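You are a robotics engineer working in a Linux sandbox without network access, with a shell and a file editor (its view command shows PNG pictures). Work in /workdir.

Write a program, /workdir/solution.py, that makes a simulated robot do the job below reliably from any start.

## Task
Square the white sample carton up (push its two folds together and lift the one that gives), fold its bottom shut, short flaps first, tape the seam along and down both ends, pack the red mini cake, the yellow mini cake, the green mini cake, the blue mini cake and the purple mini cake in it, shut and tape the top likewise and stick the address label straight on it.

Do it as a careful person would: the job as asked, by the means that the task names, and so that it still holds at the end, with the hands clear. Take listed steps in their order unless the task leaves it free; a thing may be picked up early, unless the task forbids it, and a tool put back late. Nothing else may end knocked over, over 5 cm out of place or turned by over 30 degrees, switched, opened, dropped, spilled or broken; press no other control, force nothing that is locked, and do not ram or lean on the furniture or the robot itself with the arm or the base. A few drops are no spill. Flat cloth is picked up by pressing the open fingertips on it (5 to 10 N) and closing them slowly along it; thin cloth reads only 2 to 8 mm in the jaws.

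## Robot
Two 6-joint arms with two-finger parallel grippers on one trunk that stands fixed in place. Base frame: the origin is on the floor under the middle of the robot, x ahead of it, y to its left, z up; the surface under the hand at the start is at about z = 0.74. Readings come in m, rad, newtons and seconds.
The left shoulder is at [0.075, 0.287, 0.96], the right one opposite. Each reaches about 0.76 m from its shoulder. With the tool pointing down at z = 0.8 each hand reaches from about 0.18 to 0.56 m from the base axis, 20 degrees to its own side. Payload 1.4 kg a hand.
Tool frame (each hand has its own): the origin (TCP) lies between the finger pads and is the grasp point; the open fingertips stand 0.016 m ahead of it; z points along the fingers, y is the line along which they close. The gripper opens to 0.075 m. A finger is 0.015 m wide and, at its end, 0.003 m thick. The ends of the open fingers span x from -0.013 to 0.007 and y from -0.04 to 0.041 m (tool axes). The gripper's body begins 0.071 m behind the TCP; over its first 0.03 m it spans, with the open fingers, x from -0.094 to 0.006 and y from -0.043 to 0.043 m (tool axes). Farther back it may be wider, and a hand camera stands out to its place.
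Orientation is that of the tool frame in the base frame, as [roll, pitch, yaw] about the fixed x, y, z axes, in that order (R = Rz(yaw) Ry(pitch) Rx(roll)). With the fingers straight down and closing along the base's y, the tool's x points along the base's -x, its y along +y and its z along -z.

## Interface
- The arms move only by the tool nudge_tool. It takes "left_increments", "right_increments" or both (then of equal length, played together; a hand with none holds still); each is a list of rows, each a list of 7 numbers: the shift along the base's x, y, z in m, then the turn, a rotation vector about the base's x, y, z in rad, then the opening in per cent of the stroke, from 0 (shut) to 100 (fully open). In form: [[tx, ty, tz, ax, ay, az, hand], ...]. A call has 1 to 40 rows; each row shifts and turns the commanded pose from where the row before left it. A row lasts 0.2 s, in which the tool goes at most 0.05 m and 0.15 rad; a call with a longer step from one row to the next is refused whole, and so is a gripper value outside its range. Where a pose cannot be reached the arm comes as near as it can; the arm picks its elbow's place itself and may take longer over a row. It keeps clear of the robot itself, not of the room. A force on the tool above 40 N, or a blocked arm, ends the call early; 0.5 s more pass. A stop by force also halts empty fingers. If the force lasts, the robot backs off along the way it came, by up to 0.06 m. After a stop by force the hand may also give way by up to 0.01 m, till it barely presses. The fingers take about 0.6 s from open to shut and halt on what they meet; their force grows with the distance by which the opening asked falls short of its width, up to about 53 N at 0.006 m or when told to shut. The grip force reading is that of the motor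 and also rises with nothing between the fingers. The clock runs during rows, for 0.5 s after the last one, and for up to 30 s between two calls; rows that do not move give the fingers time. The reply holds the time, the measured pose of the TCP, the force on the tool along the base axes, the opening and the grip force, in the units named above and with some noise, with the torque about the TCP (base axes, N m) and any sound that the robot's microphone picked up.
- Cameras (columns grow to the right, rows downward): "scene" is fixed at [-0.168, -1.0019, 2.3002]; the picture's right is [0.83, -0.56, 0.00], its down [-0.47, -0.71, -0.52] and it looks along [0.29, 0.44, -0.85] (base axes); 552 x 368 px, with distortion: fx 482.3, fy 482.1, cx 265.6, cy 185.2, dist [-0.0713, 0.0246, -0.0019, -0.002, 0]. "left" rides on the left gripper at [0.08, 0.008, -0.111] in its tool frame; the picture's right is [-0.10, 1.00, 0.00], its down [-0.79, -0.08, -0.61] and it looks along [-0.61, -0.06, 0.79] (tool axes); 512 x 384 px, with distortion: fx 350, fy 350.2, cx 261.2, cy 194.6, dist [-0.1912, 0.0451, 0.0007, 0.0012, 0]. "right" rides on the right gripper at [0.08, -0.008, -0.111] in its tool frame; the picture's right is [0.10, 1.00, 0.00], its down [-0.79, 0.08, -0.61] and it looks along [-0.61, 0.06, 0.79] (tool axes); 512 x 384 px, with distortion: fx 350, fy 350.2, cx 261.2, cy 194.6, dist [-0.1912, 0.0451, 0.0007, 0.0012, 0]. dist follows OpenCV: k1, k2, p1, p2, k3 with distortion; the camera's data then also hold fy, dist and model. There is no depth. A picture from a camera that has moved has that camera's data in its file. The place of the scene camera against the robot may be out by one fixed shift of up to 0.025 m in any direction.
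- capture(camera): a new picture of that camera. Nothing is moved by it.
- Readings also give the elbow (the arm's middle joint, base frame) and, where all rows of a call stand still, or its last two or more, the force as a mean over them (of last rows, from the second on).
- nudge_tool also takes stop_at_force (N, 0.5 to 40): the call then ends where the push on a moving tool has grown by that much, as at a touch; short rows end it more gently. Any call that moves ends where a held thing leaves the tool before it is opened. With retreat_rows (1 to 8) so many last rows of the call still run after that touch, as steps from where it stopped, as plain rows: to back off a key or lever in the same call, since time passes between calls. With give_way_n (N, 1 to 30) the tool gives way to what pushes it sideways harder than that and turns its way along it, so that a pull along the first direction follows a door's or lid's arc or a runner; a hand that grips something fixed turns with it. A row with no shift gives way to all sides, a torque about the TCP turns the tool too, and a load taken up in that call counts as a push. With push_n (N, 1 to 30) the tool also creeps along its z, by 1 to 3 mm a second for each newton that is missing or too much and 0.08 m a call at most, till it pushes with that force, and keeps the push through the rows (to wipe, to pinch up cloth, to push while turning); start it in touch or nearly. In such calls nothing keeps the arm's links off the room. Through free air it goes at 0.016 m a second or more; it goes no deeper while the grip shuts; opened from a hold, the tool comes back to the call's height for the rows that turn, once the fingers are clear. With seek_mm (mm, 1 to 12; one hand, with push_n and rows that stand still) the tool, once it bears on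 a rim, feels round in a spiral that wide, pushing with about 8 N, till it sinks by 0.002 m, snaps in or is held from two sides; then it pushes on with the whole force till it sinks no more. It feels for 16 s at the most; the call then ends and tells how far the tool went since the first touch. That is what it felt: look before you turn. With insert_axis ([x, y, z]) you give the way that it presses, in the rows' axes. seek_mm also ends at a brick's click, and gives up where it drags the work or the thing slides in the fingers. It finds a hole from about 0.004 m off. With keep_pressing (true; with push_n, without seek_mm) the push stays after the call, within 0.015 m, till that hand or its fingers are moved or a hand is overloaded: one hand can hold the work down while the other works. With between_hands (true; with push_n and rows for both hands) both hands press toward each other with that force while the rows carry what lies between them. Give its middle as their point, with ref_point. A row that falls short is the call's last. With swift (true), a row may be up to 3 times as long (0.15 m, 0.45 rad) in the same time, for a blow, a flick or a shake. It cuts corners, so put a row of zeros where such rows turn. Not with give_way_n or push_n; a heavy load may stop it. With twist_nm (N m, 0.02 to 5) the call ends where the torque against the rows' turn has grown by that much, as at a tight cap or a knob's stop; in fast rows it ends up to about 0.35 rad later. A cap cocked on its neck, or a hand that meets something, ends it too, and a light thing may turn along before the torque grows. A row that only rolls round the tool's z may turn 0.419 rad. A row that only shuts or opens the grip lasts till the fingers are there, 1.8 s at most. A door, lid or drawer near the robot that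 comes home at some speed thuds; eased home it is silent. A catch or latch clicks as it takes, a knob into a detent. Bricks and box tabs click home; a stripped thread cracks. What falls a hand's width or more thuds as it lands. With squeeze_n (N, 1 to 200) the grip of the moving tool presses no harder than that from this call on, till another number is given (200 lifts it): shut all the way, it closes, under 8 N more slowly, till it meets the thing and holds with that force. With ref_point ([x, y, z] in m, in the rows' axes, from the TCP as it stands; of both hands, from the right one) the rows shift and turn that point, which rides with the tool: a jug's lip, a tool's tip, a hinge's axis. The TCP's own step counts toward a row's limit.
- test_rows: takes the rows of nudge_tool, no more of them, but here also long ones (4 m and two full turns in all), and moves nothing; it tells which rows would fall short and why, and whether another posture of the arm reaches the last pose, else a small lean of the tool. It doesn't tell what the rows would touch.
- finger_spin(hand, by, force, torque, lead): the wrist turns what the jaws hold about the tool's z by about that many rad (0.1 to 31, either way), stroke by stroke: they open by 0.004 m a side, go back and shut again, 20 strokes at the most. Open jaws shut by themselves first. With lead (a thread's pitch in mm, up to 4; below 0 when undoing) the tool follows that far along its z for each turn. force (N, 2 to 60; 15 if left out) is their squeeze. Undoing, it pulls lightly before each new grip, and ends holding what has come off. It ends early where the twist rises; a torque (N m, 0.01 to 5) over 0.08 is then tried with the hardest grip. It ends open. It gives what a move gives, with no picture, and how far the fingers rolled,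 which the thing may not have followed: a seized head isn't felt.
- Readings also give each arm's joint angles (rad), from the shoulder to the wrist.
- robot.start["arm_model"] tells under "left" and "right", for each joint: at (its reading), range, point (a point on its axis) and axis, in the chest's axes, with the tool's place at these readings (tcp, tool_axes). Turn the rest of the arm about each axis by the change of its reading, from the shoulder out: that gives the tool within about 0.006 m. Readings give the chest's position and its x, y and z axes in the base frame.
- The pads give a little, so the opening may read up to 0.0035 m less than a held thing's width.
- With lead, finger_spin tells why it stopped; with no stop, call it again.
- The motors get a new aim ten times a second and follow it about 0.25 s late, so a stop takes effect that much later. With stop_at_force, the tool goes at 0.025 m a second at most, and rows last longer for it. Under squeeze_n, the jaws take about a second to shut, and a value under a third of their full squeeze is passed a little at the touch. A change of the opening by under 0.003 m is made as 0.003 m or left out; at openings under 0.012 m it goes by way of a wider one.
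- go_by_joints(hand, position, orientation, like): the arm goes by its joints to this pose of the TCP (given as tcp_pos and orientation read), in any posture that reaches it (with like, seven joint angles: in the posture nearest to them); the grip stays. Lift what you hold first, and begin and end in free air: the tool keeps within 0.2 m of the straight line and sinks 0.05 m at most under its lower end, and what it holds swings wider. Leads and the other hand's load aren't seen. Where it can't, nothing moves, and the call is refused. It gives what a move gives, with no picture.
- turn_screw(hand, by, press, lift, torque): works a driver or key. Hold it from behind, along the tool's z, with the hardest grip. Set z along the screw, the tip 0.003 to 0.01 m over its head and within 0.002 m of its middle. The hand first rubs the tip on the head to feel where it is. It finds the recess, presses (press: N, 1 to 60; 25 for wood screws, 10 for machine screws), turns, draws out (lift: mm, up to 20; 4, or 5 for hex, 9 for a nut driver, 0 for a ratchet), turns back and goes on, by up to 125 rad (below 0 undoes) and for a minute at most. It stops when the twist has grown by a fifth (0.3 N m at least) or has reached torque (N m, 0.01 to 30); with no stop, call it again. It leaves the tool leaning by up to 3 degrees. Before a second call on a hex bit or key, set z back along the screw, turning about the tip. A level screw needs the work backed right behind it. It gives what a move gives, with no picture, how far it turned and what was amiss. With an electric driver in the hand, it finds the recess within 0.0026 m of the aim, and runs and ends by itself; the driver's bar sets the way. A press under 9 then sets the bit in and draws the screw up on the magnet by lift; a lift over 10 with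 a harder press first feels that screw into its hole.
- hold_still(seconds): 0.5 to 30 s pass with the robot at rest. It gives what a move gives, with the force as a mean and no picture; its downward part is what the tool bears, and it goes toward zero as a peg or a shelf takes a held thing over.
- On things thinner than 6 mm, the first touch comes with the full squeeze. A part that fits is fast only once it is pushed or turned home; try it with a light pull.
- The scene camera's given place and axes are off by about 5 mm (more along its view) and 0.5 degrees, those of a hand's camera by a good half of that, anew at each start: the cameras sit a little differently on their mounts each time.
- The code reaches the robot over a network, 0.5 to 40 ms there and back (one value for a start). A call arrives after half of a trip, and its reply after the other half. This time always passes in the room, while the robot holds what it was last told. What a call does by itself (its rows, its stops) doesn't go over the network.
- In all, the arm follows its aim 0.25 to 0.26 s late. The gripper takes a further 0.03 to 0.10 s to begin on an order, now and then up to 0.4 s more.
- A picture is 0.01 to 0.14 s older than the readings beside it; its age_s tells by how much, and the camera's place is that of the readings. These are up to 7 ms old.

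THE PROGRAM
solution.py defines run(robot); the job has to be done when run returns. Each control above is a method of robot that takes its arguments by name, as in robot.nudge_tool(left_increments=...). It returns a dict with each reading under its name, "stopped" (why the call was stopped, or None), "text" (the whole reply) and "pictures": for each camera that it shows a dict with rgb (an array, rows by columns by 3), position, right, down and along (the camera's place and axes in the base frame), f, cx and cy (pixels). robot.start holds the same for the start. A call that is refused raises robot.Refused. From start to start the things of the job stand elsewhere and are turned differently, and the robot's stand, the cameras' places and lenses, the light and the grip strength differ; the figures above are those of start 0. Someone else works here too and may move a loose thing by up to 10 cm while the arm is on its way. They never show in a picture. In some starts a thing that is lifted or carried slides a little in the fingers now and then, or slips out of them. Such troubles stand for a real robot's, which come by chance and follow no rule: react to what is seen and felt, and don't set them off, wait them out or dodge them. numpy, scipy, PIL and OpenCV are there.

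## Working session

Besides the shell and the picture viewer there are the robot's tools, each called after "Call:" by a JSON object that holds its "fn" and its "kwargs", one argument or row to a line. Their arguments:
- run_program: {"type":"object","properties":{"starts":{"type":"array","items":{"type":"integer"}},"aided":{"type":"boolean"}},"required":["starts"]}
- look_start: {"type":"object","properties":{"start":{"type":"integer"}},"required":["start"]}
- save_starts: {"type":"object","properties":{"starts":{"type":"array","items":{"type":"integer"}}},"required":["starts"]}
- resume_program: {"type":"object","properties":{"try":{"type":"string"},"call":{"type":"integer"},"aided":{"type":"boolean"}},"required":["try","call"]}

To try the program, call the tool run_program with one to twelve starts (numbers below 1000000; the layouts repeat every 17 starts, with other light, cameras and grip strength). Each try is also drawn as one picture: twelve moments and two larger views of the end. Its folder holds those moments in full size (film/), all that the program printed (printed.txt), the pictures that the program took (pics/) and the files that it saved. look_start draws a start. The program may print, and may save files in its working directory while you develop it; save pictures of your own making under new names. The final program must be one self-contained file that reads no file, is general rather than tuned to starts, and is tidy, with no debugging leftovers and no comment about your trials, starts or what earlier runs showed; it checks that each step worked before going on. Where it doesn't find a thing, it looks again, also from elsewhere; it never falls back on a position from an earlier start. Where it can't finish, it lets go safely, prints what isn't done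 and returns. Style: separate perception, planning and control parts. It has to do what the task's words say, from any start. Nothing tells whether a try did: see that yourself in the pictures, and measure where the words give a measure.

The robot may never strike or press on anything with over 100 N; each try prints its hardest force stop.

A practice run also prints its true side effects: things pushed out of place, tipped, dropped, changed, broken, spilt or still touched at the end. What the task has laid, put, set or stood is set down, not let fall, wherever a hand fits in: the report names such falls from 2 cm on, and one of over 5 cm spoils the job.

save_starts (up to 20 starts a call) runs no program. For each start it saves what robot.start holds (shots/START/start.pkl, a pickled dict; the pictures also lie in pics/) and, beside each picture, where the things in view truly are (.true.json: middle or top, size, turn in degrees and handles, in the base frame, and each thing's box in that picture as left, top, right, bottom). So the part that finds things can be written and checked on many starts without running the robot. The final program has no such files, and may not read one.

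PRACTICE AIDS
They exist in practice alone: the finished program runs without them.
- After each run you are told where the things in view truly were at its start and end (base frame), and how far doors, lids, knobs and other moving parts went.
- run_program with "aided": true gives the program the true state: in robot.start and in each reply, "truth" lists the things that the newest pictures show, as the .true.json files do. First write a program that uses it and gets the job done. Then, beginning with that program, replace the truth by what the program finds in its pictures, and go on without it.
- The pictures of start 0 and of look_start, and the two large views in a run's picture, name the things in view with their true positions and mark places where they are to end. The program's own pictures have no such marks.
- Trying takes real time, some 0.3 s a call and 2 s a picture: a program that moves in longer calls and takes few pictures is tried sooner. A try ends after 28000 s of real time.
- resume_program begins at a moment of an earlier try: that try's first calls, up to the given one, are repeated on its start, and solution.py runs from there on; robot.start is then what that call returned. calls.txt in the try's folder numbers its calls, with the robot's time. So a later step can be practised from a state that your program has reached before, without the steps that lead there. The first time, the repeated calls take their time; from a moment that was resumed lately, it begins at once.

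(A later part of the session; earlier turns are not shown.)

```bash
cd /workdir; sed -n 2495,2700p solution.py; echo ......; sed -n 2925,2982p solution.py
```

```text
            paths, merit = plan_drag(arms, carton, goal, {hand: vec(span, 1, 1) * spot for hand, spot in spots.items()})
            if merit > 0.03:
                break
        if merit < 0:
            goal = between(carton.T, goal, 0.6)
            paths, merit = plan_drag(arms, carton, goal, {"right": np.mean(list(spots.values()), 0)})
        require(merit, "drag the carton")
        arms.travel({**PARK, **{hand: raised(path[0], 0.04) for hand, path in paths.items()}}, 0)
        self.move({hand: [raised(path[0], 0.004), Step(path[0], -force * EZ)] for hand, path in paths.items()}, speed=0.06)
        ways = {hand: unit(tf(path[-1], TIP) - tf(path[0], TIP) + 1e-9) for hand, path in paths.items()}
        self.move({hand: [pushing(hand, T, 0.009) for T in path[1:]] for hand, path in paths.items()}, speed=0.08)
        for beyond in (0.018, 0.027):
            short = [hand for hand, path in paths.items() if (tf(path[-1], TIP) - tf(arms.where(hand), TIP)) @ ways[hand] > 0.005]
            if short:
                self.move({hand: [pushing(hand, paths[hand][-1], beyond)] for hand in short}, speed=0.05)
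        self.move({hand: [arms.where(hand), raised(arms.where(hand), 0.04)] for hand in paths}, speed=0.1)
        self.see_carton(carton.moved_to(goal))

    def drag_to_site(self, plan, spots, force=4):
        """Drag the carton till the plan for its site leaves it where it is."""
        for _ in range(3):
            there = plan(self.arms, self.carton)
            if there is self.carton:
                break
            self.drag(there.T, spots, force)

    def make_room(self):
        """Bring the flat carton to where it can be squared, and the loose things out of its way."""
        for enough in (0.06, 0.04, 0.02, 0, -0.02, -0.03):
            flat = self.carton
            there = plan_squaring_site(self.arms, flat, enough)
            self.clear(squaring_zone(self.arms, flat, there))
            if there is not flat:
                self.drag(there.T, {"left": (-0.15, 0.004, 0), "right": (0.11, 0.004, 0)}, 7)
            elif separation(self.see_carton(), flat) < 0.02:
                return
        raise Failure("the flat carton does not come to its place")

    def on_fold(self, flat, slack=0.022):
        """Check that the right fingertip has not sunk inside the arc of the fold."""
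        foot = tf(on_table(*footing(flat)), (LENGTH / 2, 0, 0))
        radius, aimed = (norm(tf(T, TIP) - foot) for T in (self.arms.where("right"), self.arms.aimed("right")))
        confirm(radius > aimed - slack, "the fingertip has slipped off the fold")

    def lead_fold(self, flat, *stages):
        """Lead the right fold along its arc through stages (angle, force), against the left fingertip on the other fold."""
        left, steps = fold_stop(flat), []
        for angle, force in stages:
            T = on_arc(flat, angle, self.arms.goal["right"].opening)
            push = force * unit(tf(left, TIP) - tf(T, TIP))
            steps.append((Step(left, -push * vec(1, 1, 0) - min(STOP_FORCE, force / 2) * EZ), Step(T, push)))
        self.move(dict(zip(SIDE, zip(*steps))), speed=0.05)
        self.on_fold(flat)

    def meet_groove(self, flat, height):
        """Set the left fingertip on the table as a stop for one fold of the flat carton, and push the right one between the walls' ends
        at the other, at a height over the table as it feels it. The right hand repeats its approach till the joints' friction is made up for."""
        arms, u = self.arms, heading(footing(flat)[1])
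        above = {"left": raised(fold_stop(flat), 0.01), "right": fold_tool("right", flat, 0.312, 0.008)}
        arms.travel({hand: raised(T, 0.04) for hand, T in above.items()}, 0)
        self.move({hand: [T] for hand, T in above.items()}, speed=0.08)
        arms.settle(above, 0.002, 2)
        self.move({"left": [raised(arms.aimed("left"), -0.02)], "right": [Step(raised(arms.aimed("right"), -0.008), -4 * EZ)]}, speed=0.04, rest=1)
        goal = fold_tool("right", flat, 0.287, height + tf(arms.where("right"), TIP)[2] - TABLE_Z)
        T = goal
        for _ in range(7):
            self.move({"left": [Step(fold_stop(flat), -STOP_FORCE * EZ)], "right": [shifted(T, 0.035 * u), T, Step(T, -3 * u)]}, speed=0.04)
            error = tf(goal, TIP) - tf(arms.where("right"), TIP)
            if abs(error[2]) < 0.0009:
                break
            T = shifted(T, np.clip(0.7 * (error - (error @ u) * u), -0.004, 0.004))

    def buckle(self, flat):
        """Push the flat carton's folds together and lift the right one. Returns the walls' angle."""
        arms, u = self.arms, heading(footing(flat)[1])
        self.meet_groove(flat, (0.0087, 0.0078, 0.0096)[self.retry % 3])
        right = arms.aimed("right")
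        for force, lift in ((12, 0), (25, 0), (25, 0.007), (25, 0.02)):
            self.move({"left": [Step(fold_stop(flat), force * u - STOP_FORCE * EZ)], "right": [Step(raised(right, lift), -force * u)]}, speed=0.03)
            self.on_fold(flat)
        self.lead_fold(flat, (15, 25), (25, 22), (35, 17))
        opened = norm(tf(arms.where("right"), TIP) - tf(arms.where("left"), TIP)) < 0.389
        if not opened:
            self.lead_fold(flat, (15, 17), (2, 12))
        confirm(opened, "the carton has not opened")
        return 35

    def meet_fold(self, flat, angle, opening=0.032):
        """Set the left fingertip as a stop for a carton that stands partly open, and the open right hand astride its other fold.
        Returns the walls' angle."""
        arms, u = self.arms, heading(footing(flat)[1])
        left, right = shifted(fold_stop(flat), -0.018 * u), shifted(on_arc(flat, angle, opening), 0.014 * u)
        arms.travel({"left": raised(left, 0.04), "right": raised(right, 0.04)}, {"left": 0, "right": opening})
        self.arrive("right", raised(right, 0.025), speed=0.06)
        self.go("left", raised(left, 0.002), raised(fold_stop(flat), 0.002), Step(fold_stop(flat), -STOP_FORCE * EZ), speed=0.06)
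        self.go("right", Step(raised(arms.aimed("right"), -0.025), -EZ), speed=0.04)
        self.lead_fold(flat, (angle, 4), (angle, np.interp(angle, (20, 60, 90), (20, 9, 6))))
        return angle

    def lean_over(self, flat, angle, seconds):
        """Lead the walls from their angle over to the other side and keep them there, so that they spring back square."""
        def pressing(angle, force):
            return Step(on_arc(flat, angle, self.arms.goal["right"].opening), force * unit(-EZ - 0.22 * heading(footing(flat)[1])))

        self.lead_fold(flat, *[stage for stage in ((35, 17), (45, 13), (55, 10), (65, 8), (78, 6)) if stage[0] > angle], (max(angle, 88), 6))
        self.move({"left": [fold_tool("left", flat, -0.16, 0.04), fold_tool("left", flat, -0.24, 0.12)], "right": [pressing(92, 8), pressing(96, 11)]})
        for angles in ((104,), (112, 120, 127, 133)):
            self.on_fold(flat, 0.012)
            self.go("right", *[pressing(angle, 10) for angle in angles], speed=0.05)
        self.arms.rest(seconds)
        self.go("right", *[pressing(angle, 2) for angle in (125, 112, 100)], *[pressing(94, 0).shifted(rise * EZ) for rise in (0.008, 0.05)], speed=0.06)
        self.see_carton()

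    def square(self, tolerance=4 * DEG):
        """Square the lying carton up, holding it over for longer each time that it springs back too far."""
        for seconds in (6, 10, 20):
            if self.carton.shear < tolerance:
                break
            if self.carton.shear > 72 * DEG:
                self.make_room()
            else:
                self.clear(squaring_zone(self.arms, self.carton, self.carton))
            flat, angle = self.carton, 90 - self.carton.shear / DEG
            self.guesses = [lying_carton(*footing(flat), shear) for shear in (0, 45 * DEG, FLAT)]
            self.lean_over(flat, self.buckle(flat) if angle < 12 else self.meet_fold(flat, angle), seconds)
        confirm(abs(self.carton.shear) < 12 * DEG, "the carton is not square")

    def stand_up(self, foot):
        """Roll the lying carton by its upper flap onto its far end, which is `foot` from its middle."""
        self.drag_to_site(functools.partial(plan_rising_site, foot=foot), SIDE_SPOTS)
        arms, carton = self.arms, self.carton
        meet, path, merit, standing = plan_stand_up(arms, carton, standing_site(arms, STANDING_YAW), foot)
        require(merit, "stand the carton up")
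        arms.travel({"left": PARK["left"], "right": drawn_back(meet, FLAP_ENTRY)}, 0.05)
        self.arrive("right", meet, speed=0.06)
        self.go("right", Step(between(meet, path[0], 0.5), opening=0.02), Step(path[0], opening=0), rest=3, speed=0.05)
        confirm(0.0012 < arms.width("right") < 0.009, "the right hand has missed the flap")
        self.guesses = [standing.folded({FAR_FLAP: -10 * DEG}), carton]
        self.go("right", *[raised(T, -0.004 * (k >= 4)) for k, T in enumerate(path)][1:], speed=0.06, rest=1)
        arms.grip("right", 0.05)
        self.go("right", drawn_back(path[-1], 0.045), speed=0.08)
        confirm(not self.see_carton().lies, "the carton has fallen back")

    def lay_down(self):
        """Tip the upside-down carton onto its far wall."""
        arms = self.arms
        self.drag_to_site(plan_turning_site, TOP_SPOTS)
        path, merit, lying_down = plan_lay_down(arms, self.carton)
        require(merit, "lay the carton down")
        arms.travel({"left": PARK["left"], "right": raised(path[0], 0.04)}, 0)
        self.arrive("right", raised(path[0], 0.008), speed=0.06)
        arms.bias["right"] = (arms.aimed("right") - raised(path[0], 0.008))[:3, 3]
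        self.guesses = [lying_down.moved_to(shifted(lying_down.T, 0.05 * lying_down.T[:3, 2])), self.carton]
        arms.track([{"right": [Step(T, -force * EZ)]} for T, force in zip(path, (4, 4, 3, 2, 1.5))], np.eye(3)[:2], speed=0.04)
        self.go("right", *[shifted(T, arms.bias["right"]) for T in path[5:]], speed=0.03)
        confirm(self.see_carton().lies, "the carton has not tipped over")

    def upend(self):
        """Stand the squared carton on its top flaps."""
        if self.carton.lies:
            self.square()
            self.drag_to_site(functools.partial(plan_rising_site, foot=HEIGHT / 2 + FLAP), SIDE_SPOTS)
            self.square(8 * DEG)
            self.stand_up(HEIGHT / 2 + FLAP)

    def turn_over(self):
        """Stand the carton on its taped bottom."""
        if self.carton.shut:
            self.lay_down()
        if self.carton.lies:
            self.stand_up(TOP)
        self.spread()

    # ---- flaps ---------------------------------------------------------------------
    def spread(self):
        """Slide the open carton to its site and bend its long flaps outward, clear of the short ones."""
        arms, site = self.arms, standing_site(self.arms, FOLDING_YAW)
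        if self.carton.gapes and stands_at(self.carton, site, 0.025, 5 * DEG):
            return
        paths, merit, spread = plan_spread(arms, self.carton, site, -46 * DEG)
        if merit < 0:
            self.slide_to(site)
            paths, merit, spread = plan_spread(arms, self.carton, site, -46 * DEG)
        require(merit, "spread the long flaps")
        self.pinch(paths)
        self.move({hand: [Step(T, -EZ) for T in path[2:5]] for hand, path in paths.items()}, speed=0.06)
        arms.rest(4)
        self.move({hand: [path[3], Step(path[3], opening=PINCH_OPENING)] for hand, path in paths.items()}, speed=0.08)
        self.move({hand: [path[5]] for hand, path in paths.items()})
        flaps = self.see_carton(spread).flaps
        confirm(max(flaps[key] for key in LONG_FLAPS) < -4 * DEG, "the long flaps do not stay spread")

    def fold(self, hand, pinch, roll, press, holding=None):
        """Bend a flap and keep the fingertip on it. The other hand, if it is holding a flap down, leaves when this one takes over."""
        arms = self.arms
        self.pinch({hand: pinch})
        self.go(hand, *roll[:3], speed=0.07)
        if holding:
            self.leave_flap(OTHER[hand], holding)
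            self.park(OTHER[hand])
        for steps, speed in ((roll[3:], 0.07), (press[:2], 0.018), (press[2:] + press[-1:], 0.07)):
            arms.track([{hand: [step]} for step in steps], EZ[None], speed=speed)

    def leave_flap(self, hand, steps):
        self.go(hand, steps[-2].T, raised(steps[2].T, 0.01), raised(steps[2].T, 0.06), speed=0.08)

......
        self.arrive("left", label_on(carton, 0, 0.075, 5) @ grip, speed=0.05)
        offset = (arms.aimed("left") - label_on(carton, 0, 0.075, 5) @ grip)[:3, 3]
        self.go("left", *[shifted(label_on(carton, 0, height, pitch) @ grip, offset) for height, pitch in ((0.04, 15), (0.012, 12))], speed=0.03)
        arms.take("left", NOTHING)
        dab = plan_press(arms, "right", carton, 0.015, alone=False)
        arms.travel({"right": raised(dab, 0.05)}, 0)
        self.go("right", dab, Step(dab, -8 * EZ), speed=0.05)
        arms.grip("left", 0.014)
        self.go("left", label_on(carton, 0.05, 0.012, 12) @ grip, speed=0.02)
        self.go("left", label_on(carton, 0.07, 0.07, 20) @ grip)
        self.go("right", dab, raised(dab, 0.05))

    def is_labelled(self):
        """Whether, in the last look at the carton, something hides the middle of its tape."""
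        return taped_share(self.carton, self.seen, -0.055, 0.025) < 0.25

    def stick_label(self):
        """Lay the label along the seam and press it on from end to end."""
        self.see_carton()
        if not self.is_labelled():
            self.lay_label(self.take_label())
        self.park("left")
        for x in (0.028, -0.015, -0.055):
            dab = plan_press(self.arms, "right", self.carton, x, 0.04)
            self.arms.travel({"right": raised(dab, 0.04)}, 0.04)
            self.go("right", dab, Step(dab, -7 * EZ), dab, raised(dab, 0.04), speed=0.06)
        self.see_carton()
        confirm(self.is_labelled(), "the label does not show on the carton")

    # ---- the whole job -------------------------------------------------------------
    def steps(self):
        return [("find the things", self.survey), ("square the carton up", self.upend), ("fold and tape its bottom", self.close),
                ("turn it over", self.turn_over), *[("pack the %s cake" % name, functools.partial(self.pack, name)) for name in COLOURS],
                ("shut and tape the top", self.close), ("stick the label on", self.stick_label)]

    def attempt(self, step, tries=6):
        """Take a step, again after each trouble, and with smaller margins where there is no room. Returns whether it worked."""
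        troubles = Failure, self.arms.robot.Refused, ValueError  # the last: a search with nothing to choose from
        self.arms.leeway = 0.0
        for self.retry in range(tries):
            try:
                step()
                return True
            except troubles as trouble:
                print("Trouble: %s." % trouble)
                self.arms.leeway += 0.03 * isinstance(trouble, Cramped)
            with contextlib.suppress(*troubles):
                self.recover()
        return False


def run(robot):
    job = Job(robot)
    left_to_do = [what for what, _ in itertools.dropwhile(lambda step: job.attempt(step[1]), job.steps())]
    for what, step in (("put the tape gun back", job.return_gun), ("draw the hands back", functools.partial(job.park, *SIDE))):
        if not job.attempt(step, 3):
            left_to_do.append(what)
    print("Not done: %s." % "; ".join(left_to_do) if left_to_do else "The carton is packed, taped and labelled.")
```

View /workdir/runs/098_start391/film.png

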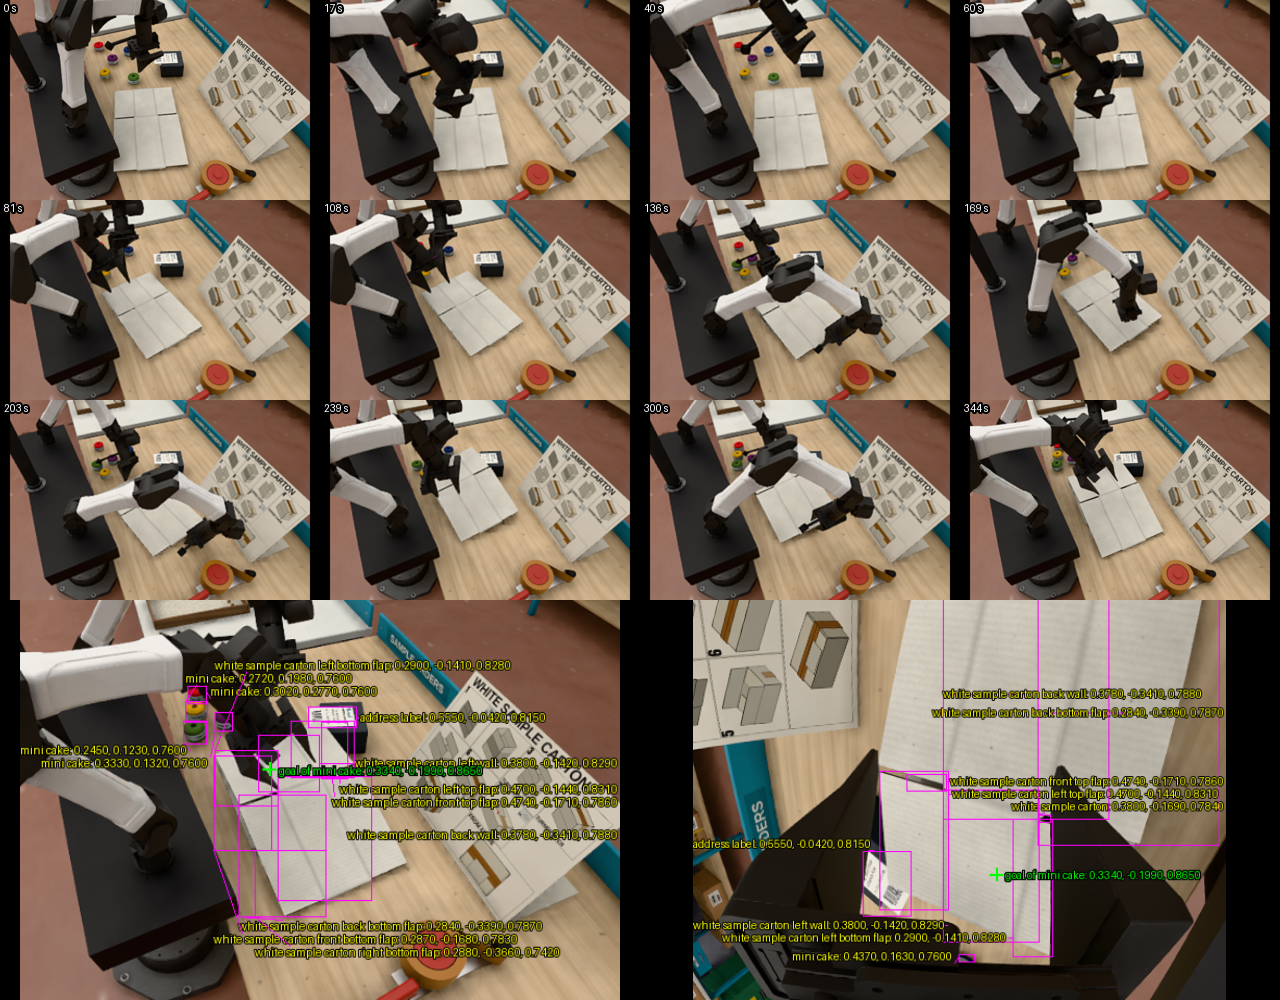

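```bash
cd /workdir; ls runs/098_start391/pics | tr '\n' ' '; echo; sed -n 60,203p runs/098_start391/calls.txt | cut -c1-170
```

```text
000_left.json 000_left.png 000_right.json 000_right.png 000_scene.json 000_scene.png 004_left.json 004_left.png 008_left.json 008_left.png 011_left.json 011_left.png 015_left.json 015_left.png 018_left.json 018_left.png 021_left.json 021_left.png 025_left.json 025_left.png 028_left.json 028_left.png 033_right.json 033_right.png 036_right.json 036_right.png 040_right.json 040_right.png 043_right.json 043_right.png 046_right.json 046_right.png 050_right.json 050_right.png 053_right.json 053_right.png 057_right.json 057_right.png 062_left.json 062_left.png 087_left.json 087_left.png 088_right.json 088_right.png 097_left.json 097_left.png 098_right.json 098_right.png 102_left.json 102_left.png 103_right.json 103_right.png 135_left.json 135_left.png 136_right.json 136_right.png 146_left.json 146_left.png 147_right.json 147_right.png 151_left.json 151_left.png 152_right.json 152_right.png 181_left.json 181_left.png 182_right.json 182_right.png 186_left.json 186_left.png 187_right.json 187_right.png 192_left.json 192_left.png 228_left.json 228_left.png 229_right.json 229_right.png 233_left.json 233_left.png 234_right.json 234_right.png 237_left.json 237_left.png 238_right.json 238_right.png 
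60 56.6 s nudge_tool
61 59.1 s nudge_tool
62 60.4 s nudge_tool
63 61.4 s nudge_tool
64 62.8 s nudge_tool
65 64.1 s nudge_tool
66 65.4 s nudge_tool
67 66.5 s nudge_tool
68 69.8 s nudge_tool
69 71.8 s nudge_tool
70 74.3 s nudge_tool
71 76.1 s nudge_tool
72 81.0 s nudge_tool
73 82.3 s hold_still
74 82.5 s capture
75 82.7 s capture
76 91.6 s nudge_tool
77 93.6 s nudge_tool
78 94.7 s nudge_tool
79 96.4 s nudge_tool
80 101.4 s nudge_tool
81 102.7 s hold_still
82 102.9 s capture
83 103.1 s capture
84 106.3 s nudge_tool
85 107.5 s hold_still
86 107.8 s capture
87 108.0 s capture
88 112.6 s nudge_tool
89 113.9 s nudge_tool
90 114.8 s nudge_tool
91 116.4 s nudge_tool
92 118.7 s nudge_tool
93 121.4 s nudge_tool
94 123.0 s nudge_tool
95 124.7 s nudge_tool
96 125.8 s nudge_tool
97 127.1 s nudge_tool
98 129.4 s nudge_tool
99 132.2 s nudge_tool
100 133.9 s nudge_tool
101 134.9 s nudge_tool
102 136.3 s nudge_tool
103 137.7 s nudge_tool
104 139.2 s nudge_tool
105 140.1 s nudge_tool
106 141.4 s nudge_tool
107 142.7 s nudge_tool
108 146.1 s nudge_tool
109 147.6 s nudge_tool
110 148.7 s nudge_tool
111 152.6 s nudge_tool
112 153.8 s hold_still
113 154.1 s capture
114 154.3 s capture
115 169.3 s nudge_tool
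116 174.1 s nudge_tool
117 176.1 s nudge_tool
118 177.2 s nudge_tool
119 179.0 s nudge_tool
120 184.6 s nudge_tool
121 185.7 s hold_still
122 187.0 s capture
123 187.3 s capture
124 191.9 s nudge_tool
125 193.2 s hold_still
126 193.3 s capture
127 193.6 s capture
128 199.6 s nudge_tool
129 200.9 s nudge_tool
130 201.9 s nudge_tool
131 203.4 s nudge_tool
132 205.8 s nudge_tool
133 208.5 s nudge_tool
134 211.3 s nudge_tool
135 212.8 s nudge_tool
136 214.5 s nudge_tool
137 215.7 s nudge_tool
138 217.2 s nudge_tool
139 219.6 s nudge_tool
140 221.5 s nudge_tool
141 222.5 s nudge_tool
142 223.9 s nudge_tool
143 225.2 s nudge_tool
144 226.7 s nudge_tool
145 227.7 s nudge_tool
146 229.0 s nudge_tool
147 232.4 s nudge_tool
148 233.5 s nudge_tool
149 234.8 s nudge_tool
150 238.8 s nudge_tool
151 240.1 s hold_still
152 240.3 s capture
153 240.6 s capture
154 254.6 s nudge_tool
155 255.9 s hold_still
156 256.1 s capture
157 256.5 s capture
158 265.0 s nudge_tool
159 267.9 s nudge_tool
160 269.2 s hold_still
161 269.5 s capture
162 271.1 s nudge_tool
163 272.1 s nudge_tool
164 273.0 s nudge_tool
165 273.9 s nudge_tool
166 277.8 s nudge_tool
167 279.3 s nudge_tool
168 284.6 s nudge_tool
169 286.0 s nudge_tool
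170 287.3 s nudge_tool
171 288.7 s nudge_tool
172 290.0 s nudge_tool
173 290.9 s nudge_tool
174 294.1 s nudge_tool
175 295.2 s nudge_tool
176 296.1 s nudge_tool
177 297.1 s nudge_tool
178 298.0 s nudge_tool
179 300.1 s nudge_tool
180 301.7 s nudge_tool
181 304.1 s nudge_tool
182 306.2 s nudge_tool
183 307.1 s nudge_tool
184 308.5 s nudge_tool
185 309.8 s nudge_tool
186 311.3 s nudge_tool
187 312.2 s nudge_tool
188 313.6 s nudge_tool
189 317.2 s nudge_tool
190 318.5 s nudge_tool
191 319.6 s nudge_tool
192 324.2 s nudge_tool
193 325.4 s hold_still
194 325.6 s capture
195 325.9 s capture
196 337.6 s nudge_tool
197 338.8 s hold_still
198 339.0 s capture
199 339.3 s capture
200 342.1 s nudge_tool
201 343.4 s hold_still
202 343.6 s capture
203 343.8 s capture
```

```bash
cd /workdir; ls dev; cat dev/py dev/go.sh dev/da.sh dev/build.py
```

```text
__pycache__
brace.py
btab.py
btrace.py
build.py
cast.py
cmds.py
control.py
crop.py
da.sh
dbg.py
drive.py
dry.py
dryall.py
ed.py
finders.py
gang.py
gedge.py
geometry.py
glean.py
go.sh
gtrace.py
gtrue.py
head.txt
job.py
jumps.py
lab.py
lab2.py
layouts.py
ldet.py
lend.py
lg.sh
lgrip.py
ltab.py
ltrace.py
mont.py
mover.py
mtr.py
old
ov.py
planning.py
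plans.py
proof.py
ptrace.py
pv.py
py
rec.py
rough.py
rp.py
search.py
sl.sh
slip.py
stub.py
survey.py
sv.py
synth.py
things.py
tr.sh
trace.py
views.py
worker.py
x1.py
x2.py
x3.py
x4.py
x5.py
x6.py
xl.py
xp.py
xr.py
#!/bin/bash
cd /workdir/dev; PYTHONPATH=/workdir/dev:$PYTHONPATH python "$@" 2>&1 | sed "s/np.float64//g; s/np.int64//g"
#!/bin/bash
# go.sh [checkpoint-glob] [until]: write the dev stub
ck=None; [ -n "$1" ] && [ "$1" != - ] && ck="'$(ls /workdir/runs/$1 | tail -1)'"
un=None; [ -n "$2" ] && un="'$2'"
printf "import sys\nsys.path.insert(0,'/workdir/dev')\nimport drive\ndef run(robot): drive.run(robot,$ck,$un,${3:-5})\n" > /workdir/solution.py; tail -1 /workdir/solution.py
#!/bin/bash
# da.sh until layouts...: dry runs, two at a time
export OMP_NUM_THREADS=1 OPENBLAS_NUM_THREADS=1; u=$1; shift
echo "$@" | tr ' ' '\n' | xargs -P2 -I{} /workdir/dev/py dryall.py $u {} | sort -n
"""python build.py [out]: join the parts into one file and list unused names"""
import re, sys, ast
PARTS='geometry things views finders planning search plans control mover worker job'.split()
head=open('/workdir/dev/head.txt').read()
texts=[re.sub(r'\Afrom \w+ import \*\n+','',open('/workdir/dev/%s.py'%p).read()).strip('\n') for p in PARTS]
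s=head+'\n\n\n'.join(texts)+'\n'
open(sys.argv[1] if sys.argv[1:] else '/workdir/tmp/final.py','w').write(s)
tree=ast.parse(s); names=set()
for n in ast.walk(tree):
    if isinstance(n,(ast.FunctionDef,ast.ClassDef)): names.add(n.name)
    elif isinstance(n,ast.Name) and isinstance(n.ctx,ast.Store): names.add(n.id)
    elif isinstance(n,ast.Attribute) and isinstance(n.ctx,ast.Store): names.add(n.attr)
    elif isinstance(n,ast.alias): names.add(n.asname or n.name)
print('unused:',[n for n in sorted(names) if len(re.findall(r'\b%s\b'%n,s))<2])
for f in ast.walk(tree):
    if isinstance(f,ast.FunctionDef):
        loads={n.id for n in ast.walk(f) if isinstance(n,ast.Name) and isinstance(n.ctx,ast.Load)}
        idle=({n.id for n in ast.walk(f) if isinstance(n,ast.Name) and isinstance(n.ctx,ast.Store)}|{a.arg for a in f.args.args})-loads-{'_','self','cls'}
        if idle: print('idle in',f.name,idle)
top=[n.name for n in tree.body if isinstance(n,(ast.FunctionDef,ast.ClassDef))]
print('twice:',{n for n in top if top.count(n)>1},'lines',s.count('\n'),'longest',max(map(len,s.split('\n'))))
```

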